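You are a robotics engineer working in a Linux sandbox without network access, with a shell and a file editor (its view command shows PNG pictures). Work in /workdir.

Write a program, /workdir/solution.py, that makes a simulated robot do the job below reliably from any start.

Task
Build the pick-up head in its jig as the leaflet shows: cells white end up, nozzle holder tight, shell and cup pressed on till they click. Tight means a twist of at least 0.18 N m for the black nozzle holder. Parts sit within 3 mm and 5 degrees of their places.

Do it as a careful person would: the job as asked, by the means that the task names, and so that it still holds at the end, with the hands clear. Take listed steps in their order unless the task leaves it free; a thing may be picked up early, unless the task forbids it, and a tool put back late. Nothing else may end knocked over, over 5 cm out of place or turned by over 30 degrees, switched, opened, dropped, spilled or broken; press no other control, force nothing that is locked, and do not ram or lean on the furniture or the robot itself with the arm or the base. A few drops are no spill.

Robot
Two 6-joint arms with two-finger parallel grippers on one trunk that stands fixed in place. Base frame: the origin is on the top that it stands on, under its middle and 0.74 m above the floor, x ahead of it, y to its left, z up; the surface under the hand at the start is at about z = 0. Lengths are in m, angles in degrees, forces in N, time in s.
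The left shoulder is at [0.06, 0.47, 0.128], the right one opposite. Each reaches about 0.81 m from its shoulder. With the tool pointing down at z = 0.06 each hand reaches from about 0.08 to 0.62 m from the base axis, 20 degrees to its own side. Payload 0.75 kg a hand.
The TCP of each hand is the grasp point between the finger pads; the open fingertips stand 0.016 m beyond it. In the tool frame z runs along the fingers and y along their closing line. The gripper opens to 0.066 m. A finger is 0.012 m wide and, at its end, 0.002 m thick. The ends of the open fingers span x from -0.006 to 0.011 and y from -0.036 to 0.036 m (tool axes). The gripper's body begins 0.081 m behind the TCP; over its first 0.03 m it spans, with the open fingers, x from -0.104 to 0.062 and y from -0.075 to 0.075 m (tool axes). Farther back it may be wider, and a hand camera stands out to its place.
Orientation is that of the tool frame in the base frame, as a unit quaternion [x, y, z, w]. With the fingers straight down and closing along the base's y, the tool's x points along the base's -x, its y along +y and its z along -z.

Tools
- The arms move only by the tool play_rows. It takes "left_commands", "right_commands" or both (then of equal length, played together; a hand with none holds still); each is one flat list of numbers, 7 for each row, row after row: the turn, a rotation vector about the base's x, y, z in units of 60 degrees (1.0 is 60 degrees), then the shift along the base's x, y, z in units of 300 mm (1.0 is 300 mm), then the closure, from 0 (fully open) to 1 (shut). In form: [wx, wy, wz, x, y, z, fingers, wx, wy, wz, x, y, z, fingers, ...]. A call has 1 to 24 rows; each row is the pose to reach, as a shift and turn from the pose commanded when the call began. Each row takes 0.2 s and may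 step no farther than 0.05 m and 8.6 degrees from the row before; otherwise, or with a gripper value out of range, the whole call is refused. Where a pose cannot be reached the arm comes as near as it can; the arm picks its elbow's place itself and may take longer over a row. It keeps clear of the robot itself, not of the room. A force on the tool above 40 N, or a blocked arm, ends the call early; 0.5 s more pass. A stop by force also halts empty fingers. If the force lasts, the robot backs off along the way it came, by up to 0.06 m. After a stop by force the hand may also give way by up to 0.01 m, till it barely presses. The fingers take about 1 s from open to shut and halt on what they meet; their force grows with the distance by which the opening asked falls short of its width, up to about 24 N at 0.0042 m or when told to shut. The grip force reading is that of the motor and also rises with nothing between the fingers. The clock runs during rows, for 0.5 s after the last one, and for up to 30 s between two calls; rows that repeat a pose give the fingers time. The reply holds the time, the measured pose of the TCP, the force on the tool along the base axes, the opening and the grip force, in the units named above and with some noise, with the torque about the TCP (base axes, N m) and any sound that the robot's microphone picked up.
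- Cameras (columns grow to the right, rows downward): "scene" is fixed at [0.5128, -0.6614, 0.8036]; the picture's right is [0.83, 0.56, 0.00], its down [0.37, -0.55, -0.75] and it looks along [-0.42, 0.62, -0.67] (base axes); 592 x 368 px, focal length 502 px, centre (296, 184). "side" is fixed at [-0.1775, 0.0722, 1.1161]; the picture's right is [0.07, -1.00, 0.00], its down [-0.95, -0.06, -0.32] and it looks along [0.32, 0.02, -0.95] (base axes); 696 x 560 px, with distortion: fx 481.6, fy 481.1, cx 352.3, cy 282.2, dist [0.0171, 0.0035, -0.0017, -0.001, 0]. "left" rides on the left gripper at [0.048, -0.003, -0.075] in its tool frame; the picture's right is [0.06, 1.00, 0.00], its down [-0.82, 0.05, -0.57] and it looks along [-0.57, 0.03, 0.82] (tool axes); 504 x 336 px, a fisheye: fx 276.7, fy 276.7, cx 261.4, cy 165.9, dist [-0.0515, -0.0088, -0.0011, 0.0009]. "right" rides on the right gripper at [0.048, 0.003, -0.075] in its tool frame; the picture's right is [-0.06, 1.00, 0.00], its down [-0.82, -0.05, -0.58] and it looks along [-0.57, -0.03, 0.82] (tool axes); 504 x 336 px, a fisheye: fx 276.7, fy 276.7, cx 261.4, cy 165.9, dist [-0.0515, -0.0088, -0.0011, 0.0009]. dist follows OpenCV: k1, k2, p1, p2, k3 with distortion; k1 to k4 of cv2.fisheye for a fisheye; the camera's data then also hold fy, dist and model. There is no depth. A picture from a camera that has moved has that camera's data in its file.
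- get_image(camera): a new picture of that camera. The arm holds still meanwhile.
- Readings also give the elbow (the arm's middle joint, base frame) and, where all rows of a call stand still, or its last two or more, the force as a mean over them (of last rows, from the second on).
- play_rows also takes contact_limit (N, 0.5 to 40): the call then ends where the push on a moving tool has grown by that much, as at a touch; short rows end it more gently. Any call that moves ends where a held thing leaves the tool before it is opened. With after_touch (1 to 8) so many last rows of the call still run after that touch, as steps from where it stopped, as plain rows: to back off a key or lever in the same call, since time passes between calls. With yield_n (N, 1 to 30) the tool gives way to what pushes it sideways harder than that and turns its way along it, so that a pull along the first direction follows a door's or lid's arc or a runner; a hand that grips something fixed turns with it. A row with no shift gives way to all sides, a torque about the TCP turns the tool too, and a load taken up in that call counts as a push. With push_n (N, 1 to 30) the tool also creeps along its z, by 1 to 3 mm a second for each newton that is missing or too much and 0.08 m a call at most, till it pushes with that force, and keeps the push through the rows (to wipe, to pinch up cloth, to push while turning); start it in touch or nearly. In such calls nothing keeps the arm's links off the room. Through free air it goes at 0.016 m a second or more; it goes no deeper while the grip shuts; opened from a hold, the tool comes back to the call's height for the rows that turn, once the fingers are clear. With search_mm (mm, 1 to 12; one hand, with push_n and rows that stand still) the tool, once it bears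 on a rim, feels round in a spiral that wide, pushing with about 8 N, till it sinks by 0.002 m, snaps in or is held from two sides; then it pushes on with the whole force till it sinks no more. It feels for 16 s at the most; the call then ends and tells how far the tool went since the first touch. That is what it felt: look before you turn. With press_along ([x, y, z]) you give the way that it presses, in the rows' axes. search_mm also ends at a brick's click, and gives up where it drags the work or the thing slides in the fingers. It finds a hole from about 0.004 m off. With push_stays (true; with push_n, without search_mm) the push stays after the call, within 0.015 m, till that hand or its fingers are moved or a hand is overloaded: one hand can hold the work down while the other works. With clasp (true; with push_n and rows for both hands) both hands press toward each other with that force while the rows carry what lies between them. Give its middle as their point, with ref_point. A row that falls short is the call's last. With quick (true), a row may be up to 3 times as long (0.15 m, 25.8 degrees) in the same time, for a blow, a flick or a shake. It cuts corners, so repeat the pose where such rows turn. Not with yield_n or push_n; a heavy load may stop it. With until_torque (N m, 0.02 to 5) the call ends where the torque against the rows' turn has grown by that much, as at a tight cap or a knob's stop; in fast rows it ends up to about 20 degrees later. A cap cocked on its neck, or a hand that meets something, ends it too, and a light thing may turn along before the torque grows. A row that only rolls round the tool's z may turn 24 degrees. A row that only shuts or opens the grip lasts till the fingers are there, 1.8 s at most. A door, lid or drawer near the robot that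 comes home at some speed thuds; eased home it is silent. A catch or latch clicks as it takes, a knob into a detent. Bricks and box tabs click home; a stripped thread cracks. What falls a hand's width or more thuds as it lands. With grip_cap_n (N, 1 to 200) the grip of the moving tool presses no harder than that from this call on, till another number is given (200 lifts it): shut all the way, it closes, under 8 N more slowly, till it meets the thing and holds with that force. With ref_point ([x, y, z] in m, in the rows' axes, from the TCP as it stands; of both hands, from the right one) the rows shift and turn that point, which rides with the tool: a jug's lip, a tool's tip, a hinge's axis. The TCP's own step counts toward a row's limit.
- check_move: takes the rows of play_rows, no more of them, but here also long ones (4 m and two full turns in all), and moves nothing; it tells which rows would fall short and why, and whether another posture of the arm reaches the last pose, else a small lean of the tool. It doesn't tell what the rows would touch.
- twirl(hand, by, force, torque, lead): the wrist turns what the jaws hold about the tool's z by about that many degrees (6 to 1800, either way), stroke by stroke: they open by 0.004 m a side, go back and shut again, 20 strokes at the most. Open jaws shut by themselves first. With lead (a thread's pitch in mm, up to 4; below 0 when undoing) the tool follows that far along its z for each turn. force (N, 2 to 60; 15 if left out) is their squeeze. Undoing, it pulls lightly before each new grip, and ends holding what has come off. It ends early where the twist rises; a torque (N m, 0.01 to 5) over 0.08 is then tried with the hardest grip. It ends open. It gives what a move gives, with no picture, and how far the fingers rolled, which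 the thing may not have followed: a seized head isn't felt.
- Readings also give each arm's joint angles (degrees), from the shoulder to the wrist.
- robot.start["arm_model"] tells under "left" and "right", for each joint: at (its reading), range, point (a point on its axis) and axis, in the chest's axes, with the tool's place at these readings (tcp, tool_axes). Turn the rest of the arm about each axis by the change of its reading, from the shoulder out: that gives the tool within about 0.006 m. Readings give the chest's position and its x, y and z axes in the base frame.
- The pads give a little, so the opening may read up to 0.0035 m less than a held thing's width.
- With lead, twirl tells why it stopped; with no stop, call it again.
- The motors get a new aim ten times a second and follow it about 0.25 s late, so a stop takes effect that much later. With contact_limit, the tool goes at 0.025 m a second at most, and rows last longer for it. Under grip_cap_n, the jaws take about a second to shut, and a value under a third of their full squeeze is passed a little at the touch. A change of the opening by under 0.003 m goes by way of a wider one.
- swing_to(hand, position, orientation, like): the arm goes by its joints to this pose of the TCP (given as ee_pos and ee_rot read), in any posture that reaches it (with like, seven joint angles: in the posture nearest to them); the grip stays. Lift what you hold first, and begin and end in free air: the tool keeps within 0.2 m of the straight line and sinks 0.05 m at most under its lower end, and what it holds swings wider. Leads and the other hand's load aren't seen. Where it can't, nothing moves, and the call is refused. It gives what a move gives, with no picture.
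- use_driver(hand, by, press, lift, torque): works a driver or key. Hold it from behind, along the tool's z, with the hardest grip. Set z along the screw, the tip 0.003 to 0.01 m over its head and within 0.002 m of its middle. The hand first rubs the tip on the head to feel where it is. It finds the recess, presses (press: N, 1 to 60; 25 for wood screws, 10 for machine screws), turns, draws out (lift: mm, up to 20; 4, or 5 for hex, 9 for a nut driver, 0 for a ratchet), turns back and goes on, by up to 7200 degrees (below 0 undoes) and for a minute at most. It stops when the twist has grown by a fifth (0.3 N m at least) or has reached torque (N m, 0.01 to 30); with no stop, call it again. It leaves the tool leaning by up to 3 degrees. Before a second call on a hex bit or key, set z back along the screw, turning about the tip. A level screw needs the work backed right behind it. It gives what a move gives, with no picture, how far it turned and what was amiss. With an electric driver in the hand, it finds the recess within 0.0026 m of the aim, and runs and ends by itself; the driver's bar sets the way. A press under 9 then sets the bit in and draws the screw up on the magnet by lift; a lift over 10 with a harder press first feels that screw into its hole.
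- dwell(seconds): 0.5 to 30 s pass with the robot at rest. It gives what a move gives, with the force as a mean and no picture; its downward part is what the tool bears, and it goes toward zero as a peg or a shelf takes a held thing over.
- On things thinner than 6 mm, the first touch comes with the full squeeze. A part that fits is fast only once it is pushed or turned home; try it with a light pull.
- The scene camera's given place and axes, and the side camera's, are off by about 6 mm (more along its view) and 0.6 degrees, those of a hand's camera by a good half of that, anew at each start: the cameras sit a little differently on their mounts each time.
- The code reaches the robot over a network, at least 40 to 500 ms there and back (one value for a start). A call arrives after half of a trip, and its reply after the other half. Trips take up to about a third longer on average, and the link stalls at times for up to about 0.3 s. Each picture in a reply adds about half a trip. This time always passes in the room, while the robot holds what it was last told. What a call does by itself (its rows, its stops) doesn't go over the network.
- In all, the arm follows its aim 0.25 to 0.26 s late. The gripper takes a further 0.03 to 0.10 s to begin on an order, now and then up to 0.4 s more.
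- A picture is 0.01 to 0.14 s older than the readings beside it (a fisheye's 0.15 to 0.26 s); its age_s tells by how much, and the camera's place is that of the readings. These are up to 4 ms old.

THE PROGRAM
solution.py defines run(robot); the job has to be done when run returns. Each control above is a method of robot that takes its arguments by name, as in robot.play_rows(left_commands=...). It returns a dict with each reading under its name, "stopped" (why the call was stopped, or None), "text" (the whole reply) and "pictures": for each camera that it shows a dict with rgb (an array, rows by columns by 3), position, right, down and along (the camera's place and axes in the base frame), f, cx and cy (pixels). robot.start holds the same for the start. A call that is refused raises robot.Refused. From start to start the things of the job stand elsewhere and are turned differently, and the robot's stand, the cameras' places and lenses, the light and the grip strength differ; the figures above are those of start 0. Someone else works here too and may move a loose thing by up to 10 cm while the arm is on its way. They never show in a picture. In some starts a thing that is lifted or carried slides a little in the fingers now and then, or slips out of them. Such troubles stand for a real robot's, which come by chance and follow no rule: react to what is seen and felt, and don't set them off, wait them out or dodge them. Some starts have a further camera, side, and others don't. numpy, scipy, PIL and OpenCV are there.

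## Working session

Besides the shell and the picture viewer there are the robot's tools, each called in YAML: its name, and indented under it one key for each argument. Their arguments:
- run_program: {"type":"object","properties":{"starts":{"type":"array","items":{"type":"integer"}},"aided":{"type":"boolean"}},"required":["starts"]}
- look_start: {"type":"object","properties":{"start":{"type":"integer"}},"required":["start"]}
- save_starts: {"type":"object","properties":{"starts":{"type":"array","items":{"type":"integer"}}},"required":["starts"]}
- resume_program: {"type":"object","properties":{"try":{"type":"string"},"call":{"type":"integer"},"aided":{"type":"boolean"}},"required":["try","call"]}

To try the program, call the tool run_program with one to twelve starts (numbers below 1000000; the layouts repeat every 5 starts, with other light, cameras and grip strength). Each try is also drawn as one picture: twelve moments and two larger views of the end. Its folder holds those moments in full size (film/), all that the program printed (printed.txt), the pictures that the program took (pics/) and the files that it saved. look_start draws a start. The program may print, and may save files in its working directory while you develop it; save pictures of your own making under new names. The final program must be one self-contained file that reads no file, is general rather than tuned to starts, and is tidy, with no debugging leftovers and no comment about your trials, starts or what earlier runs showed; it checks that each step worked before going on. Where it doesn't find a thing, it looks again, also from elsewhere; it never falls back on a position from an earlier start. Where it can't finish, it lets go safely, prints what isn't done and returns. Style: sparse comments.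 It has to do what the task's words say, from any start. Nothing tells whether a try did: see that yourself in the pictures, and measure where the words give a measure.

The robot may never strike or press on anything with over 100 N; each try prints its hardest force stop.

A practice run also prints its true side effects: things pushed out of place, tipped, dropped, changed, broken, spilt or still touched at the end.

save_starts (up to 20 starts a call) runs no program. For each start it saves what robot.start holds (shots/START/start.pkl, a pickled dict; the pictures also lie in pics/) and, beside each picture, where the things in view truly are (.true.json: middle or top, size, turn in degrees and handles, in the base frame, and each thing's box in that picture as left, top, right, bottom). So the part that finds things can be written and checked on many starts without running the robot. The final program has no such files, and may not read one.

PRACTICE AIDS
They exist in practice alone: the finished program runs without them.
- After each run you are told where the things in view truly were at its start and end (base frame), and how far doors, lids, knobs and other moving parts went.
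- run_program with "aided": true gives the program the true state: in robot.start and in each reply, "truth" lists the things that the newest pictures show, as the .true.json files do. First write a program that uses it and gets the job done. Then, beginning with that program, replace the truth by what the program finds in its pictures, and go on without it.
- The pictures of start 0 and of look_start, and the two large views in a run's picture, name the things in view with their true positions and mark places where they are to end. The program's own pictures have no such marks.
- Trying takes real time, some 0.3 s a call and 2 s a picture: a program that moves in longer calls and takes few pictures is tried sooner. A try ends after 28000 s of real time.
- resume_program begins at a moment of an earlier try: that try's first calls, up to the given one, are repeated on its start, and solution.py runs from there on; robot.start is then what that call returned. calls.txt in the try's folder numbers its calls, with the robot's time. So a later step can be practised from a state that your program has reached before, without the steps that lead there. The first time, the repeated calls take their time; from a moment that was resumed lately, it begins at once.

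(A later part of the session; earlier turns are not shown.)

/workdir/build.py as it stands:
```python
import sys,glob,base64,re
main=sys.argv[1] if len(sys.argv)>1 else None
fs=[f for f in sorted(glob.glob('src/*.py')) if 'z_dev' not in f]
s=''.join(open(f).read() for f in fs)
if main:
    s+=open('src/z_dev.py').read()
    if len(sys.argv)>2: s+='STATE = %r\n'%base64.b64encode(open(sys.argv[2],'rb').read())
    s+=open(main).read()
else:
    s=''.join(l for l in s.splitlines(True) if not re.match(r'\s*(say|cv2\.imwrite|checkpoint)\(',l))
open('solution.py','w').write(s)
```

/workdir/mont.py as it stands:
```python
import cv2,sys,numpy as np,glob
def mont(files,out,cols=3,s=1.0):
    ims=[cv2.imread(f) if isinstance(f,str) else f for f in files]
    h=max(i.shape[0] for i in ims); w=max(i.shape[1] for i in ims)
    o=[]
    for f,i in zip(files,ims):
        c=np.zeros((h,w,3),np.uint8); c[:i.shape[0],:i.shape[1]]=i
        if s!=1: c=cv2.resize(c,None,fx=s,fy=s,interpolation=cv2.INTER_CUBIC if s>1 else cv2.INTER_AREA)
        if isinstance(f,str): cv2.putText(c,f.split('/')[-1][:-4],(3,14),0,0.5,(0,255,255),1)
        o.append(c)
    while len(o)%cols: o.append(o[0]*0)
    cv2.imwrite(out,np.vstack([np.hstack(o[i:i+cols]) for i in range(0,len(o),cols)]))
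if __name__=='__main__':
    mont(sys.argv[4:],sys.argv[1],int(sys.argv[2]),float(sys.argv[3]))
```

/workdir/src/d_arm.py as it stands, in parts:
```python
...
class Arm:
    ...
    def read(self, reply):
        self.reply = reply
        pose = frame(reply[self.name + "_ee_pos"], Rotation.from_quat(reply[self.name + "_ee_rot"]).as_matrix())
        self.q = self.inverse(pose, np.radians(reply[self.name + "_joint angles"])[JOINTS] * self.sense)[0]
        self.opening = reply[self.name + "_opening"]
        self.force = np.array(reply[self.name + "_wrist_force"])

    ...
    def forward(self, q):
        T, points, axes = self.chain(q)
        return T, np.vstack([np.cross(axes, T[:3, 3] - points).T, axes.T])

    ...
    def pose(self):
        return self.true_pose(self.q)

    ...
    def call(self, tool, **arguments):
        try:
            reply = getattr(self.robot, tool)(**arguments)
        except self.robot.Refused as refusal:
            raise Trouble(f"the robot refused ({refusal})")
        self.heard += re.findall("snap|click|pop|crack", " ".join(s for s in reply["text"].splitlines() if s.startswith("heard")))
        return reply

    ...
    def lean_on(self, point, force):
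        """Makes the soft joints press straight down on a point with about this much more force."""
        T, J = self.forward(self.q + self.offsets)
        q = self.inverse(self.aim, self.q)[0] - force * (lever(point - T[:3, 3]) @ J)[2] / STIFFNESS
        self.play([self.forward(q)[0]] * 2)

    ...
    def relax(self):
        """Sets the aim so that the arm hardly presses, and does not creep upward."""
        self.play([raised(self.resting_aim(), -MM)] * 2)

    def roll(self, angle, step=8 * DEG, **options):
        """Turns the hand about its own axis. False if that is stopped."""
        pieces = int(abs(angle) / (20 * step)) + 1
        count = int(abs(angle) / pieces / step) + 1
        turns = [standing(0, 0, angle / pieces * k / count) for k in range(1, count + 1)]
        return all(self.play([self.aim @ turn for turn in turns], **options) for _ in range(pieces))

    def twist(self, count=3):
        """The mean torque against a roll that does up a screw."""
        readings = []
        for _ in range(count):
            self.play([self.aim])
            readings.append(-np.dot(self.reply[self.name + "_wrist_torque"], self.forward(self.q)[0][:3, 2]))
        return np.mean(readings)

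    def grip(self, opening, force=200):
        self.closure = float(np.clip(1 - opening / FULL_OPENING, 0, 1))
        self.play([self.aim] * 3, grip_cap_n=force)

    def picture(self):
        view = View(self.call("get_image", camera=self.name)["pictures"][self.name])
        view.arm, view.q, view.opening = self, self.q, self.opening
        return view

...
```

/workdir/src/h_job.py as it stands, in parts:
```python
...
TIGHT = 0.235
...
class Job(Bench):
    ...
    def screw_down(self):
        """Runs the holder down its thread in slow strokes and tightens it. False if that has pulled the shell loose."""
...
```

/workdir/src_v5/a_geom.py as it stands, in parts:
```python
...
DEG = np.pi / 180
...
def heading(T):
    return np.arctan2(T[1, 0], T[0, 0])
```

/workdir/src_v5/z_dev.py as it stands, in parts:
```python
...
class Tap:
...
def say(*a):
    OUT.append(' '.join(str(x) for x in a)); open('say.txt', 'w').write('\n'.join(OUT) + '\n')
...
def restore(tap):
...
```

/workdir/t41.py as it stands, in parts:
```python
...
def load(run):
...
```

```bash
cd /workdir && cat x_tq.py; ls runs | tr '\n' ' ' | cut -c1-3000; python3 - <<'E'
import pickle
start,LOG=pickle.load(open('/workdir/runs/047_start20/log.pkl','rb'))
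print([t for t in LOG[-1][2]['truth'] if 'holder' in t['name']] or LOG[-2][2]['truth'][:3])
E
grep checkpoint runs/049_start106/say.txt runs/049_start103/say.txt
```

```text
TIGHT = 0.62
def run(robot):
    tap = Tap(robot)
    try:
        job = restore(tap); arm = job.arms[0]; part = job.holder
        for a in job.arms:
            a.bias = np.zeros(6); T = a.forward(a.q)[0]
            a.read(a.call('swing_to', hand=a.name, position=T[:3, 3].tolist(), orientation=Rotation.from_matrix(T[:3, :3]).as_quat().tolist())); a.aim = T
        arm.glide(raised(arm.pose, 0.05), 0.008); arm.heard = ''
        job.screw_down()
    finally: pickle.dump((robot.start, LOG), open('log.pkl', 'wb'))
002_start1 003_start0 004_start0 004_start5 005_start0 006_start0 007_start0 008_start0 008_start1 008_start2 008_start3 008_start4 009_start1 009_start2 009_start3 010_start0 011_start0 012_start0 013_start0 014_start0 015_start0 016_start0 017_start0 018_start0 019_start0 020_start0 021_start0 022_start0 023_start0 024_start0 025_start0 026_start0 027_start0 028_start0 029_start0 029_start5 030_start0 031_start0 031_start1 032_start0 033_start0 034_start0 035_start1 035_start2 035_start3 035_start4 035_start5 036_start4 037_start0 037_start2 037_start4 038_start2 039_start2 040_start0 041_start10 041_start11 041_start12 041_start13 041_start14 041_start2 041_start3 041_start4 041_start6 041_start7 041_start8 041_start9 042_start9 043_start10 043_start12 043_start14 043_start2 043_start3 043_start4 043_start7 043_start9 044_start12 044_start15 044_start16 044_start17 044_start18 044_start19 044_start2 044_start3 044_start4 044_start7 045_start0 046_start0 046_start1 046_start13 046_start17 046_start19 046_start2 046_start3 046_start4 046_start5 046_start7 047_start19 047_start20 047_start21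 047_start22 047_start23 047_start24 047_start25 047_start26 047_start27 047_start28 047_start29 048_start26 048_start30 048_start31 048_start32 048_start33 048_start34 048_start35 048_start36 049_start100 049_start101 049_start102 049_start103 049_start104 049_start105 049_start106 049_start107 049_start108 049_start109 
[{'name': 'black nozzle holder', 'centre': [0.14, 0.09, 0.107], 'size': [0.033, 0.033, 0.051], 'yaw': 119.0, 'tilt': 0, 'foot_top_z': [0.081, 0.132]}]
runs/049_start106/say.txt:== checkpoint 0 call 34 t None
runs/049_start106/say.txt:== checkpoint 1 call 106 t None
runs/049_start106/say.txt:== checkpoint 2 call 159 t None
runs/049_start106/say.txt:== checkpoint 3 call 289 t None
runs/049_start106/say.txt:== checkpoint 4 call 363 t None
runs/049_start106/say.txt:== checkpoint 5 call 406 t None
runs/049_start106/say.txt:== checkpoint 6 call 488 t None
runs/049_start106/say.txt:== checkpoint screw call 537 t None
runs/049_start106/say.txt:== checkpoint 7 call 857 t None
runs/049_start103/say.txt:== checkpoint 0 call 34 t None
runs/049_start103/say.txt:== checkpoint 1 call 82 t None
runs/049_start103/say.txt:== checkpoint 2 call 446 t None
runs/049_start103/say.txt:== checkpoint 3 call 494 t None
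runs/049_start103/say.txt:== checkpoint 4 call 542 t None
runs/049_start103/say.txt:== checkpoint 5 call 590 t None
runs/049_start103/say.txt:== checkpoint 6 call 695 t None
runs/049_start103/say.txt:== checkpoint screw call 732 t None
runs/049_start103/say.txt:== checkpoint 7 call 1050 t None
```

```bash
cd /workdir && cat > x_tq2.py <<'E'
def hy(arm):
    arm.picture(); return [t['yaw'] for t in LOG[-1][2].get('truth', []) if 'holder' in t['name']]
_tighten = Job.tighten
def tighten(self, arm, idle):
    say('TQ before', hy(arm), round(heading(arm.pose) / DEG, 1))
    r = _tighten(self, arm, idle)
    say('TQ after', r, hy(arm), round(heading(arm.pose) / DEG, 1))
    if r > TIGHT:
        arm.grip(0.046); arm.roll(-6 * DEG); arm.roll(3 * DEG); say('TQ idle', idle, arm.twist(10), hy(arm))
        arm.grip(0); arm.lean_on(arm.pose[:3, 3], 9)
        for k in range(26):
            arm.roll(0.8 * DEG)
            a, b, c = arm.twist(4) - idle, arm.twist(4) - idle, arm.twist(8) - idle
            say('TQ', k, '%.3f %.3f %.3f' % (a, b, c), hy(arm), round(heading(arm.pose) / DEG, 1), round(heading(arm.aim) / DEG - heading(arm.forward(arm.q)[0]) / DEG, 2), arm.heard)
            if arm.heard[-1:] == ['pop']: break
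        arm.relax(); arm.grip(0.046)
        raise SystemExit
    return r
Job.tighten = tighten
def run(robot):
    tap = Tap(robot)
    try:
        job = restore(tap); job.screw_down()
    except SystemExit: pass
    finally: pickle.dump((robot.start, LOG), open('log.pkl', 'wb'))
E
python3 build.py x_tq2.py runs/049_start106/state_screw.pkl
```

```text
(no output)
```

resume_program:
  try: "049_start106"
  call: 537
  aided: true

```text
start 106: the program ran to its end; ended at 1980 s after 758 calls; force stops 0; side effects: none; picture: runs/050_start106/film.png
truly, at the start (base frame, m): purple cell middle [0.064, 0.304, 0.029], turned 87.0 degrees; purple cell middle [0.061, 0.259, 0.029], turned 87.0 degrees; small air pump middle [0.058, 0.214, 0.03], turned 87.0 degrees; yellow filter middle [0.056, 0.169, 0.016], turned 87.0 degrees; green seal ring middle [0.131, -0.076, 0.015], turned 74.0 degrees; white shell middle [0.243, 0.225, 0.035], turned -88.0 degrees; black nozzle holder middle [0.039, -0.076, 0.026], turned 95.0 degrees; red suction cup middle [0.109, -0.152, 0.009], turned 117.0 degrees; leaflet middle [0.389, -0.58, 0.133], turned -90.0 degrees; white sample box right lid wing middle [0.151, -0.549, 0.002], turned to 0.0 degrees (shut 90.0, open 0.0); white sample box right back ear middle [0.162, -0.65, 0.002], turned to 0.0 degrees (shut 90.0, open 0.0); white sample box lid middle [0.05, -0.552, 0.002], turned to -0.0 degrees (shut 90.0, open 0.0); parts block middle [0.06, 0.236, 0.007], turned -93.0 degrees; white sample box back wall middle [0.05, -0.649, 0.002], turned to -0.0 degrees (shut 90.0, open 0.0)
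truly, at the end (base frame, m): purple cell middle [0.099, 0.03, 0.039], turned 100.0 degrees; purple cell middle [0.1, 0.049, 0.039], turned 85.0 degrees; small air pump middle [0.08, 0.04, 0.04], turned 123.0 degrees; yellow filter middle [0.09, 0.04, 0.088], turned 84.0 degrees; green seal ring middle [0.09, 0.039, 0.079], turned 57.0 degrees; white shell middle [0.09, 0.04, 0.055], turned -91.0 degrees; black nozzle holder middle [0.09, 0.04, 0.107], turned 66.0 degrees; red suction cup middle [0.109, -0.152, 0.009], turned 117.0 degrees; grey end plate middle [0.09, 0.04, 0.018], turned -91.0 degrees; seal rest middle [0.127, -0.076, 0.008], turned -105.0 degrees; parts block middle [0.059, 0.237, 0.007], turned -93.0 degrees; leaflet middle [0.313, -0.055, 0.133], turned -100.0 degrees; leaflet middle [0.389, -0.58, 0.133], turned -90.0 degrees; white sample box right lid wing middle [0.151, -0.549, 0.002], turned to 0.0 degrees (shut 90.0, open 0.0); white sample box lid middle [0.05, -0.552, 0.002], turned to -0.0 degrees (shut 90.0, open 0.0); white sample box right back ear middle [0.162, -0.65, 0.002], turned to 0.0 degrees (shut 90.0, open 0.0)
truly, parts that move: white sample box right lid wing turns from 90 (shut) to 0 (open) degrees: 0 at the start, 0 to 0 on the way, 0 at the end; white sample box right back ear turns from 90 (shut) to 0 (open) degrees: 0 at the start, 0 to 0 on the way, 0 at the end; white sample box lid turns from 90 (shut) to 0 (open) degrees: -0 at the start, -0 to -0 on the way, -0 at the end; white sample box back wall turns from 90 (shut) to 0 (open) degrees: -0 at the start, -0 to -0 on the way, -0 at the end; white sample box right side turns from 90 (shut) to 0 (open) degrees: -0 at the start, -0 to -0 on the way, -0 at the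 end; white sample box left lid wing turns from 90 (shut) to 0 (open) degrees: 0 at the start, 0 to 0 on the way, 0 at the end
```

```bash
cd /workdir && grep "TQ\|tighten" runs/050_start106/say.txt | cut -c1-110
```

```text
TQ before [94.0] 166.6
  tighten 70.78994158325686 0.056 0.028 [ 0.91 -0.08 20.68] [ 0.5 -1.7  8.2] []
  tighten 69.63945101809327 0.123 0.089 [ 0.91  0.02 20.68] [-0.6 -1.5  8.2] []
  tighten 68.36071769451225 0.130 0.126 [ 0.91  0.02 20.68] [-0.4 -0.6  8.7] []
  tighten 67.4151645775718 0.149 0.140 [ 0.91  0.02 20.68] [-0.3  1.   7.4] []
  tighten 66.13619341575875 0.167 0.158 [ 0.91 -0.08 20.68] [0.3 1.8 7.8] []
  tighten 64.98930387787713 0.197 0.182 [ 0.91 -0.08 20.68] [-0.9  1.6  7.3] []
  tighten 63.84714345261582 0.202 0.200 [ 0.91  0.02 20.68] [-0.7 -1.4  7.7] []
  tighten 62.236485229872585 0.169 0.205 [ 0.92 -0.07 20.67] [-0.2  1.1  7.2] []
  tighten 61.15250390762093 0.229 0.205 [ 0.91  0.03 20.67] [-0.4 -0.8  7.7] []
  tighten 59.862311551001525 0.201 0.248 [ 1.02 -0.07 20.67] [-1.1  1.4  8. ] []
TQ after 0.2482685544108844 [83.0] 155.1
TQ idle -0.00239583847001611 0.01812259809585174 [83.0]
TQ 0 0.085 0.077 0.070 [83.0] 157.7 -0.45 []
TQ 1 0.121 0.100 0.109 [83.0] 157.2 -0.78 []
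TQ 2 0.180 0.145 0.134 [82.0] 156.4 -0.77 []
TQ 3 0.182 0.177 0.122 [81.0] 155.7 -0.85 []
TQ 4 0.157 0.157 0.119 [81.0] 155.0 -0.95 []
TQ 5 0.248 0.198 0.159 [80.0] 153.8 -0.58 []
TQ 6 0.182 0.149 0.147 [79.0] 153.5 -1.02 []
TQ 7 0.245 0.198 0.155 [78.0] 152.4 -0.77 []
TQ 8 0.187 0.139 0.139 [78.0] 151.8 -0.98 []
TQ 9 0.204 0.194 0.163 [77.0] 151.1 -1.06 []
TQ 10 0.252 0.222 0.170 [76.0] 150.0 -0.8 []
TQ 11 0.183 0.189 0.184 [76.0] 149.5 -1.02 []
TQ 12 0.248 0.215 0.180 [75.0] 148.6 -0.99 []
TQ 13 0.241 0.198 0.199 [74.0] 147.8 -0.95 []
TQ 14 0.256 0.216 0.185 [73.0] 146.9 -0.89 []
TQ 15 0.232 0.212 0.167 [73.0] 146.3 -1.1 []
TQ 16 0.235 0.221 0.200 [72.0] 145.6 -1.18 []
TQ 17 0.232 0.217 0.188 [72.0] 145.0 -1.36 []
TQ 18 0.246 0.222 0.207 [71.0] 144.3 -1.47 []
TQ 19 0.297 0.259 0.213 [70.0] 143.4 -1.4 []
TQ 20 0.279 0.252 0.217 [70.0] 142.7 -1.48 []
TQ 21 0.265 0.253 0.227 [69.0] 141.9 -1.44 []
TQ 22 0.302 0.262 0.246 [68.0] 141.1 -1.41 []
TQ 23 0.331 0.293 0.250 [67.0] 140.2 -1.34 []
TQ 24 0.260 0.215 0.204 [67.0] 139.7 -1.63 []
TQ 25 0.307 0.297 0.252 [66.0] 138.7 -1.49 []
```

```bash
cd /workdir && cat > x_tq3.py <<'E'
def hy(arm):
    arm.picture(); return [t['yaw'] for t in LOG[-1][2].get('truth', []) if 'holder' in t['name']]
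def now(arm): return -np.dot(arm.reply[arm.name + "_wrist_torque"], arm.forward(arm.q)[0][:3, 2])
def note(tag, arm): say('TQ', tag, 't %.1f' % arm.reply['t'], 'tw %.3f' % now(arm), 'yaw %.2f' % (heading(arm.pose) / DEG), 'lag %.2f' % (heading(arm.aim) / DEG - heading(arm.forward(arm.q)[0]) / DEG), arm.heard)
_tighten = Job.tighten
def tighten(self, arm, idle):
    say('TQ before', hy(arm), round(heading(arm.pose) / DEG, 1))
    r = _tighten(self, arm, idle)
    say('TQ after', r, hy(arm), round(heading(arm.pose) / DEG, 1))
    if r > TIGHT:
        arm.grip(0.046); arm.roll(-6 * DEG); arm.roll(3 * DEG); say('TQ idle', idle, arm.twist(10), hy(arm)); note('idle', arm)
        arm.grip(0); arm.lean_on(arm.pose[:3, 3], 9)
        arm.roll(1.5 * DEG); note('step', arm)
        for s in (1, 1, 1, 2, 2, 4, 4, 8, 8, 15, 15, 30, 30, 30, 30, 30, 30):
            arm.read(arm.call('dwell', seconds=s)); note('hold %.3f' % arm.twist(4), arm)
        say('TQ holder', hy(arm))
        for k in range(16):
            arm.roll(-1.3 * DEG); note('undo', arm)
        say('TQ holder', hy(arm))
        for k in range(12):
            arm.roll(2 * DEG); note('redo', arm)
            if now(arm) > 0.36: break
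        say('TQ holder', hy(arm))
        arm.relax(); arm.grip(0.046)
        raise SystemExit
    return r
Job.tighten = tighten
def run(robot):
    tap = Tap(robot)
    try:
        job = restore(tap); job.screw_down()
    except SystemExit: pass
    finally: pickle.dump((robot.start, LOG), open('log.pkl', 'wb'))
E
python3 build.py x_tq3.py runs/049_start106/state_screw.pkl
```

```text
(no output)
```

resume_program:
  try: "049_start106"
  call: 537
  aided: true

```text
start 106: the program ran to its end; ended at 1813 s after 394 calls; force stops 0; side effects: none; picture: runs/051_start106/film.png
truly, at the start (base frame, m): purple cell middle [0.064, 0.304, 0.029], turned 87.0 degrees; purple cell middle [0.061, 0.259, 0.029], turned 87.0 degrees; small air pump middle [0.058, 0.214, 0.03], turned 87.0 degrees; yellow filter middle [0.056, 0.169, 0.016], turned 87.0 degrees; green seal ring middle [0.131, -0.076, 0.015], turned 74.0 degrees; white shell middle [0.243, 0.225, 0.035], turned -88.0 degrees; black nozzle holder middle [0.039, -0.076, 0.026], turned 95.0 degrees; red suction cup middle [0.109, -0.152, 0.009], turned 117.0 degrees; leaflet middle [0.389, -0.58, 0.133], turned -90.0 degrees; white sample box right lid wing middle [0.151, -0.549, 0.002], turned to 0.0 degrees (shut 90.0, open 0.0); white sample box right back ear middle [0.162, -0.65, 0.002], turned to 0.0 degrees (shut 90.0, open 0.0); white sample box lid middle [0.05, -0.552, 0.002], turned to -0.0 degrees (shut 90.0, open 0.0); parts block middle [0.06, 0.236, 0.007], turned -93.0 degrees; white sample box back wall middle [0.05, -0.649, 0.002], turned to -0.0 degrees (shut 90.0, open 0.0)
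truly, at the end (base frame, m): green seal ring middle [0.09, 0.039, 0.079], turned 57.0 degrees; white shell middle [0.09, 0.04, 0.055], turned -91.0 degrees; black nozzle holder middle [0.09, 0.04, 0.107], turned 84.0 degrees; red suction cup middle [0.109, -0.152, 0.009], turned 117.0 degrees; grey end plate middle [0.09, 0.04, 0.018], turned -91.0 degrees; seal rest middle [0.127, -0.076, 0.008], turned -105.0 degrees; parts block middle [0.059, 0.237, 0.007], turned -93.0 degrees; leaflet middle [0.313, -0.055, 0.133], turned -100.0 degrees; leaflet middle [0.389, -0.58, 0.133], turned -90.0 degrees; white sample box right lid wing middle [0.151, -0.549, 0.002], turned to 0.0 degrees (shut 90.0, open 0.0); white sample box lid middle [0.05, -0.552, 0.002], turned to -0.0 degrees (shut 90.0, open 0.0); white sample box right back ear middle [0.162, -0.65, 0.002], turned to 0.0 degrees (shut 90.0, open 0.0)
truly, parts that move: white sample box right lid wing turns from 90 (shut) to 0 (open) degrees: 0 at the start, 0 to 0 on the way, 0 at the end; white sample box right back ear turns from 90 (shut) to 0 (open) degrees: 0 at the start, 0 to 0 on the way, 0 at the end; white sample box lid turns from 90 (shut) to 0 (open) degrees: -0 at the start, -0 to -0 on the way, -0 at the end; white sample box back wall turns from 90 (shut) to 0 (open) degrees: -0 at the start, -0 to -0 on the way, -0 at the end
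```

```bash
cd /workdir && grep "TQ\|tighten" runs/051_start106/say.txt | cut -c1-70
```

```text
TQ before [96.0] 168.9
  tighten 73.28835639010285 0.061 0.030 [-0.88 -0.12 23.44] [ 0.6  1.1
  tighten 72.15235239769252 0.116 0.089 [-0.87 -0.02 23.44] [-0.1 -0.9
  tighten 70.94507862004318 0.132 0.124 [-0.78  0.18 23.44] [ 0.9 -3. 
  tighten 69.77536595613121 0.142 0.137 [-0.78  0.18 23.44] [-1.3 -1.7
  tighten 68.61980114882883 0.146 0.144 [-0.78  0.38 23.44] [ 0. -3.  
  tighten 67.20890271433237 0.175 0.160 [-0.68  0.38 23.44] [0.1 1.4 8
  tighten 66.05671094350426 0.192 0.183 [-0.67  0.48 23.44] [-0.7 -1.7
  tighten 64.6346002829242 0.216 0.204 [-0.68  0.58 23.44] [-0.6 -2.5 
  tighten 63.71596682023189 0.218 0.246 [-0.88  0.57 23.45] [-0.6  1.1
TQ after 0.24608632610528383 [85.0] 158.2
TQ idle -0.007934780319776475 0.04070576022437879 [85.0]
TQ idle t 1435.7 tw 0.041 yaw 161.15 lag 0.06 []
TQ step t 1440.7 tw 0.168 yaw 160.69 lag -0.98 []
TQ hold 0.110 t 1447.3 tw 0.108 yaw 160.22 lag -0.51 []
TQ hold 0.099 t 1454.0 tw 0.089 yaw 160.11 lag -0.39 []
TQ hold 0.084 t 1460.5 tw 0.089 yaw 159.97 lag -0.26 []
TQ hold 0.079 t 1468.1 tw 0.078 yaw 159.97 lag -0.26 []
TQ hold 0.069 t 1475.5 tw 0.079 yaw 159.97 lag -0.26 []
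TQ hold 0.074 t 1485.3 tw 0.109 yaw 159.86 lag -0.15 []
TQ hold 0.057 t 1494.8 tw 0.059 yaw 159.86 lag -0.15 []
TQ hold 0.070 t 1508.2 tw 0.050 yaw 159.75 lag -0.03 []
TQ hold 0.050 t 1521.6 tw 0.050 yaw 159.75 lag -0.03 []
TQ hold 0.059 t 1542.2 tw 0.049 yaw 159.75 lag -0.03 []
TQ hold 0.060 t 1562.7 tw 0.030 yaw 159.64 lag 0.08 []
TQ hold 0.035 t 1598.0 tw 0.020 yaw 159.64 lag 0.08 []
TQ hold 0.017 t 1633.4 tw 0.020 yaw 159.52 lag 0.19 []
TQ hold 0.030 t 1668.9 tw 0.020 yaw 159.52 lag 0.19 []
TQ hold 0.012 t 1704.4 tw 0.009 yaw 159.52 lag 0.19 []
TQ hold 0.023 t 1740.0 tw 0.030 yaw 159.52 lag 0.19 []
TQ hold -0.000 t 1775.4 tw -0.000 yaw 159.52 lag 0.19 []
TQ holder [84.0]
TQ undo t 1777.2 tw -0.110 yaw 159.75 lag 1.27 []
TQ undo t 1778.3 tw -0.127 yaw 161.03 lag 1.28 []
TQ undo t 1779.6 tw -0.157 yaw 162.08 lag 1.53 []
TQ undo t 1780.8 tw -0.278 yaw 162.42 lag 2.49 []
TQ undo t 1781.9 tw -0.279 yaw 163.70 lag 2.51 []
TQ undo t 1783.0 tw -0.246 yaw 165.44 lag 2.08 []
TQ undo t 1784.2 tw -0.199 yaw 167.04 lag 1.77 []
TQ undo t 1785.3 tw -0.209 yaw 168.32 lag 1.79 []
TQ undo t 1786.5 tw -0.195 yaw 169.47 lag 1.94 []
TQ undo t 1787.6 tw -0.138 yaw 171.31 lag 1.40 []
TQ undo t 1788.8 tw -0.128 yaw 172.69 lag 1.32 []
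TQ undo t 1790.0 tw -0.099 yaw 174.41 lag 0.90 []
TQ undo t 1791.1 tw -0.109 yaw 175.33 lag 1.28 []
TQ undo t 1792.2 tw -0.114 yaw 176.47 lag 1.44 []
TQ undo t 1793.4 tw -0.056 yaw 178.08 lag 1.13 []
TQ undo t 1794.5 tw -0.097 yaw 179.91 lag -359.40 []
TQ holder [105.0]
TQ redo t 1796.4 tw 0.022 yaw 178.88 lag -0.37 []
TQ redo t 1797.6 tw 0.031 yaw 176.59 lag -0.07 []
TQ redo t 1798.7 tw 0.090 yaw 174.87 lag -0.36 []
TQ redo t 1799.8 tw 0.070 yaw 172.69 lag -0.18 []
TQ redo t 1801.0 tw 0.110 yaw 171.20 lag -0.68 []
TQ redo t 1802.1 tw 0.152 yaw 169.35 lag -0.83 []
TQ redo t 1803.2 tw 0.169 yaw 167.28 lag -0.77 []
TQ redo t 1804.3 tw 0.179 yaw 165.55 lag -1.04 []
TQ redo t 1805.4 tw 0.199 yaw 163.93 lag -1.42 []
TQ redo t 1806.5 tw 0.279 yaw 161.95 lag -1.44 []
TQ redo t 1807.7 tw 0.305 yaw 160.69 lag -2.18 []
TQ redo t 1808.8 tw 0.338 yaw 158.69 lag -2.18 []
TQ holder [83.0]
```

```bash
cd /workdir && awk '/checkpoint 3/{f=1} /checkpoint 4/{f=0} f' runs/049_start106/say.txt | grep -v "sink\|step" | cut -c1-190 | sed 's/  */ /g; s/\(\.[0-9][0-9]\)[0-9]\{4,\}/\1/g'; awk '/checkpoint 2/{f=1} /checkpoint 3/{f=0} f' runs/049_start106/say.txt | grep -v "sink\|step" | cut -c1-190 | sed 's/  */ /g; s/\(\.[0-9][0-9]\)[0-9]\{4,\}/\1/g' | head -30
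```

```text
== checkpoint 3 call 289 t None
pick shell left 0.06 lean 0.0 yaw 270.55
 route 1 [0.3] 7
 look44 c291 [-0.32 0.14 0.24 -0.03 0.11 0.05] rack:1.00 jig:0.77 shel:0.00 end :0.87 seal:0.81 nozz:0.63 pump:0.84 cell:0.92 cell:0.79 cup:1.00 
 look45 c292 [ 0.03 0.06 0.06 -0. 0.01 0.01] rack:1.00 jig:0.79 end :0.87 seal:0.81 nozz:0.65 pump:0.83 cell:0.89 cell:0.81 cup:1.00 
 route 1 [0.3] 7
 look46 c294 [-0.49 -0.11 0.18 -0.06 0.08 0.08] jig:0.86 end :0.67 seal:0.82 nozz:0.87 pump:0.75 cell:0.56 cell:0.47 cup:0.91 
 enter shell 0.78 0.69 [105.8 0.99 22.01] [ 1. -0.03 -0.03]
pick shell left 29.12 lean 50.0 yaw 178.41
 route 1 [0.3] 20
 look47 c296 [-0.26 0.28 0.64 0.32 -0.24 -0.23] jig:0.94 rack:0.97 shel:0.08 seal:0.62 nozz:0.94 cell:0.85 pump:0.78 cell:0.86 cup:0.50 filt:0.95 
 enter shell 0.69 0.31 [113. -70. 22.9] [-0.77 -0.64 0. ]
 look48 c297 [ 0.02 -0.17 -0.01 -0.03 -0.02 0.01] jig:0.72 rack:0.98 end :1.00 seal:0.58 nozz:0.90 cell:0.84 pump:0.81 cell:0.81 cup:0.45 filt:1.00 
 enter shell 0.70 0.41 [113. -70. 22.9] [-0.77 -0.64 0. ]
 route 1 [0.3] 19
 look49 c299 [-0.28 -0.38 -0.53 -0.23 0.23 0.13] jig:0.84 end :0.70 seal:0.79 nozz:0.92 pump:0.79 cell:0.62 cell:0.47 cup:0.91 
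 enter shell 0.66 0.46 [106.14 3.98 12.97] [ 0.89 -0.37 -0.27]
pick shell left 23.71 lean 90.0 yaw 337.61
 route 1 [0.3] 12
 look50 c301 [ 1.57 0.44 -0.41 -0.03 -0.11 0.03] jig:0.83 rack:0.73 end :0.92 shel:0.34 seal:0.67 nozz:0.91 pump:0.62 cell:0.84 cell:0.89 
 look51 c302 [ 0.02 -0.12 0.03 -0.03 -0.02 0.01] jig:0.85 rack:0.89 end :0.93 seal:0.64 nozz:0.93 pump:0.62 cell:0.79 cell:0.85 
 route 1 [0.3] 13
 look52 c304 [-1. -0.27 0.14 -0.07 0.2 -0.07] jig:0.85 end :0.73 seal:0.85 nozz:0.85 pump:0.80 cell:0.56 cell:0.47 cup:0.91 
 enter shell 0.78 0.56 [105.97 1.6 23.11] [ 1. -0.04 -0.01]
pick shell left 29.54 lean 50.0 yaw 180.44
 route 1 [0.3] 19
 look53 c306 [-0.61 0.54 0.75 0.34 -0.13 -0.09] jig:0.93 rack:0.94 shel:0.07 seal:0.68 nozz:0.92 cell:0.80 pump:0.77 cell:0.81 filt:1.00 
 enter shell 0.79 0.34 [113. -85. 22.9] [0.97 0.26 0. ]
 look54 c307 [ 0.01 -0.19 -0.05 -0.03 0. 0.01] jig:0.62 rack:0.97 end :1.00 seal:0.68 nozz:0.92 cell:0.83 pump:0.75 cell:0.84 filt:1.00 
 enter shell 0.81 0.32 [113. -85. 22.9] [0.97 0.26 0. ]
 route 1 [0.3] 19
 look55 c309 [-0.21 -0.23 -0.19 -0.18 0.05 0.07] jig:0.87 end :0.80 seal:0.80 nozz:0.97 pump:0.68 cell:0.74 cell:0.53 cup:0.92 
 enter shell 0.74 0.67 [105.84 1.1 22.02] [ 1. -0.03 -0.03]
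pick shell right 31.23 lean 50.0 yaw 175.33
 route 1 [0.3] 13
 route 5 [np.float64(0.71), np.float64(0.88), np.float64(0.46), np.float64(0.88), np.float64(0.46)] 43
 look56 c314 [-0.86 -1.18 1.13 -0.27 -0.08 -0.18] jig:0.88 rack:0.92 shel:0.17 end :1.00 nozz:0.94 cell:0.82 pump:0.85 cell:0.87 filt:1.00 
 enter shell 0.76 0.42 [ 98. -91. 22.9] [-0.97 0.26 0. ]
 look57 c315 [-0.12 0. 0.25 0.05 0. 0.01] jig:0.70 rack:0.94 end :1.00 nozz:0.93 cell:0.80 pump:0.79 cell:0.84 filt:1.00 
 enter shell 0.74 0.24 [ 98. -91. 22.9] [-0.97 0.26 0. ]
 route 1 [0.3] 18
 look58 c317 [ 0.27 0.97 -0.44 0.05 0.01 0.04] jig:0.88 end :0.80 seal:1.00 nozz:0.95 pump:0.63 cell:0.84 cell:0.94 filt:1.00 
 enter shell 0.67 0.87 [245.32 225.91 35.03] [ 0. -0. 1.]
pick shell left 0.03 lean 0.0 yaw 274.07
 route 1 [0.3] 13
 route 1 [0.3] 9
 look59 c320 [ 0.9 -0.76 0.69 0.17 0.05 0.13] rack:0.99 shel:0.88 seal:0.56 filt:0.95 
 route 1 [0.3] 2
 look60 c322 [-0.19 0.13 0.01 -0.01 -0.02 0.01] rack:0.92 jig:0.91 shel:0.84 
 look61 c327 [ 0.19 0.21 -0.23 0.04 0. -0.01] rack:1.00 shel:0.89 
 held 0.0449 33.0 [ 2.71 -0. 45.73] [-0.1 0. ]
 look62 c335 [-0.09 0.01 -0.01 -0.01 0.04 -0. ] shel:0.72 rack:0.97 held [ 1.83 -0.01 46.35] [0.43 0.06]
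insert shell 0.03
 route 1 [0.3] 9
 look63 c337 [-0.38 -0.31 -0.66 -0.09 -0.14 -0.1 ] shel:0.78 jig:0.83 nozz:0.47 cup:0.95 held [ 2.11 -0.06 46.39] [0.19 0.1 ]
 look64 c339 [-0.03 0.06 -0.3 0.1 -0.07 0. ] shel:0.79 jig:0.84 nozz:0.68 cup:0.97 held [ 2.26 -0.08 46.38] [0.08 0.12]
 look65 c341 [ 0.18 0.07 0.23 -0.04 -0.07 0.04] shel:0.84 jig:0.81 seal:0.69 nozz:0.87 cup:1.00 held [ 2.37 -0.08 46.35] [0. 0.12]
 look66 c345 [-0.18 -0.18 0.03 -0.03 0.03 -0.07] shel:0.85 jig:0.80 seal:0.76 nozz:0.90 cup:0.96 held [ 2.45 -0.1 46.31] [-0.04 0.13]
 press [ 0.47 -2.21 44.59] [-0.6 -0.3 9.8] None | heard: snap
 route 1 [0.3] 4
 look67 c363 [-0.09 0.06 0.15 -0.01 -0.03 -0.08] jig:0.66 end :0.00 seal:0.77 nozz:0.84 pump:0.00 cell:0.00 cell:0.00 cup:0.96 
 merits [0.74 0.76 0.68 0.3 ]
 result [ 0.16 0.24 0.9 -0.14 -0.07 -0.08] []
== checkpoint 2 call 159 t None
pick pump left 1.08 lean 0.0 yaw 296.73
 route 1 [0.3] 6
 look31 c161 [0.19 0.13 0.79 0.05 0.05 0.03] rack:0.99 jig:0.97 shel:0.00 end :0.72 pump:0.70 filt:0.56 cell:0.74 cell:0.71 
 route 1 [0.3] 2
 look32 c163 [ 0.2 0.02 -0.09 0.04 0.05 0.07] rack:0.98 jig:0.94 end :0.77 pump:0.77 filt:0.69 cell:0.57 
 look33 c167 [-0.12 -0.02 -0.07 -0.03 0.03 -0.08] rack:0.93 jig:0.89 end :0.36 pump:0.75 filt:0.68 
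 held 0.0145 32.9 [ 2.27 0. 43.52] [ 0.02 -0. ]
 enter shell 0.58 0.45 [ 84.6 121.85 35.03] [ 0. -0. 1.]
 look34 c182 [-0.02 -0.07 0.08 -0.07 0. 0.03] pump:0.66 rack:0.98 jig:0.89 shel:0.46 end :0.70 held [ 3.82 -0.01 42.98] [-1.54 -0.02]
insert pump 2.89
 route 1 [0.3] 8
 look35 c184 [-0.07 0.44 0.12 0.01 -0.13 -0.12] pump:0.71 jig:0.73 rack:0.96 shel:0.00 end :0.92 nozz:0.84 seal:0.74 cell:0.84 cell:0.85 filt:1.00 held [ 4.16 -0.04 43.04] [-2.16 0.06]
 look36 c186 [ 0.05 -0.27 0.02 -0.04 0. 0.08] pump:0.75 jig:0.73 rack:0.95 shel:0.00 end :0.87 nozz:0.80 cell:0.84 filt:1.00 held [ 4.29 -0.05 43.07] [-2.38 0.09]
 look37 c188 [ 0.29 0.05 -0.07 0.04 -0.07 -0.07] pump:0.55 jig:0.65 rack:0.92 shel:0.00 end :0.96 nozz:0.79 filt:0.89 held [ 4.33 -0.03 43.1 ] [-2.5 0.07]
 look38 c191 [-0.15 0.05 0.12 0. -0.01 -0.03] pump:0.49 jig:0.65 rack:0.90 shel:0.00 end :0.96 nozz:0.76 cell:0.90 filt:1.00 held [ 4.36 -0.02 43.11] [-2.57 0.06]
 look39 c211 [-0.02 0.02 -0.07 -0.02 0.01 -0.01] pump:0.64 jig:0.65 shel:0.00 end :0.91 nozz:0.78 filt:1.00 held [ 3.07 -0. 43.05] [-0.4 0.02]
 look40 c229 [-0.01 -0.22 0.06 0.01 -0.03 -0.01] pump:0.64 jig:0.68 rack:1.00 shel:0.00 end :0.92 nozz:0.82 cell:0.94 filt:0.94 held [ 3.04 -0.08 42.59] [0.15 0.08]
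 look41 c251 [-0.01 0.13 -0.09 0.03 -0.02 -0.03] pump:0.65 jig:0.67 rack:0.92 shel:0.00 end :0.94 nozz:0.79 cell:1.00 filt:0.78 held [ 3.12 -0.03 42.16] [0.41 0. ]
 look42 c271 [-0.1 0.19 -0.09 0.05 -0.01 0. ] pump:0.67 jig:0.70 rack:0.93 shel:0.00 end :0.93 nozz:0.84 cell:1.00 filt:0.83 held [ 3.19 0.02 41.85] [ 0.6 -0.07]
 route 1 [0.3] 7
 look43 c289 [-0.3 -0.55 -0.2 -0.05 0.08 0.05] jig:0.70 shel:0.00 end :0.39 nozz:0.79 seal:0.83 cell:0.88 cell:0.70 cup:0.96 
 merits [0.58 0.69 0.53 0. 0. ]
 result [-0.16 0.14 1.41 -0.28 -0.31 -0. ] []
```

```bash
cd /workdir && awk '/checkpoint 2/{exit} 1' runs/049_start106/say.txt | grep "shel" | cut -c1-150 | sed 's/  */ /g; s/\(\.[0-9][0-9]\)[0-9]\{4,\}/\1/g'; python3 mont.py v/a.jpg 2 0.7 runs/049_start106/o031.jpg runs/049_start106/o034.jpg runs/049_start106/o046.jpg runs/049_start106/o058.jpg
```

```text
 enter shell 0.86 1.0 [244.95 227.88 35.03] [-0. -0. 1.]
 look12 c36 [-0.08 0.85 -0.42 0.03 0.09 0.04] rack:0.99 jig:0.93 shel:0.00 cell:0.99 cell:0.95 pump:0.68 filt:0.86 
 look13 c38 [ 0.03 0.02 -0.01 -0.1 0.04 0.04] rack:0.98 jig:0.93 shel:0.00 cell:0.94 cell:0.98 pump:0.59 filt:0.79 
 look14 c43 [ 0.26 0.41 -0.29 -0.08 0.01 -0.03] rack:0.97 shel:0.00 cell:0.91 cell:0.86 pump:0.60 filt:0.90 
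 look15 c55 [-0.14 0.02 -0.06 0.04 0.03 -0.01] cell:0.84 rack:0.94 jig:0.82 shel:0.00 cell:0.97 pump:0.81 filt:0.81 held [-1.14 0.03 42.6 ] [ 6.11
 look22 c108 [-0.1 0.15 0.14 0.14 0.1 0.08] rack:0.97 shel:0.00 cell:0.90 pump:0.68 
 look23 c110 [ 0.12 0.34 0.12 -0.04 0.02 -0.02] rack:0.93 shel:0.00 cell:0.92 pump:0.68 
 look25 c125 [-0.04 -0.09 0.01 -0.03 0.02 -0. ] cell:0.74 rack:0.96 shel:0.00 pump:0.69 held [-11.45 -0.01 39.69] [19.5 -0.01]
 look30 c159 [ 0.43 0.27 -0.19 -0.09 -0.03 0.03] jig:0.86 end :0.87 shel:0.00 seal:0.81 cell:0.87 cup:1.00 
```

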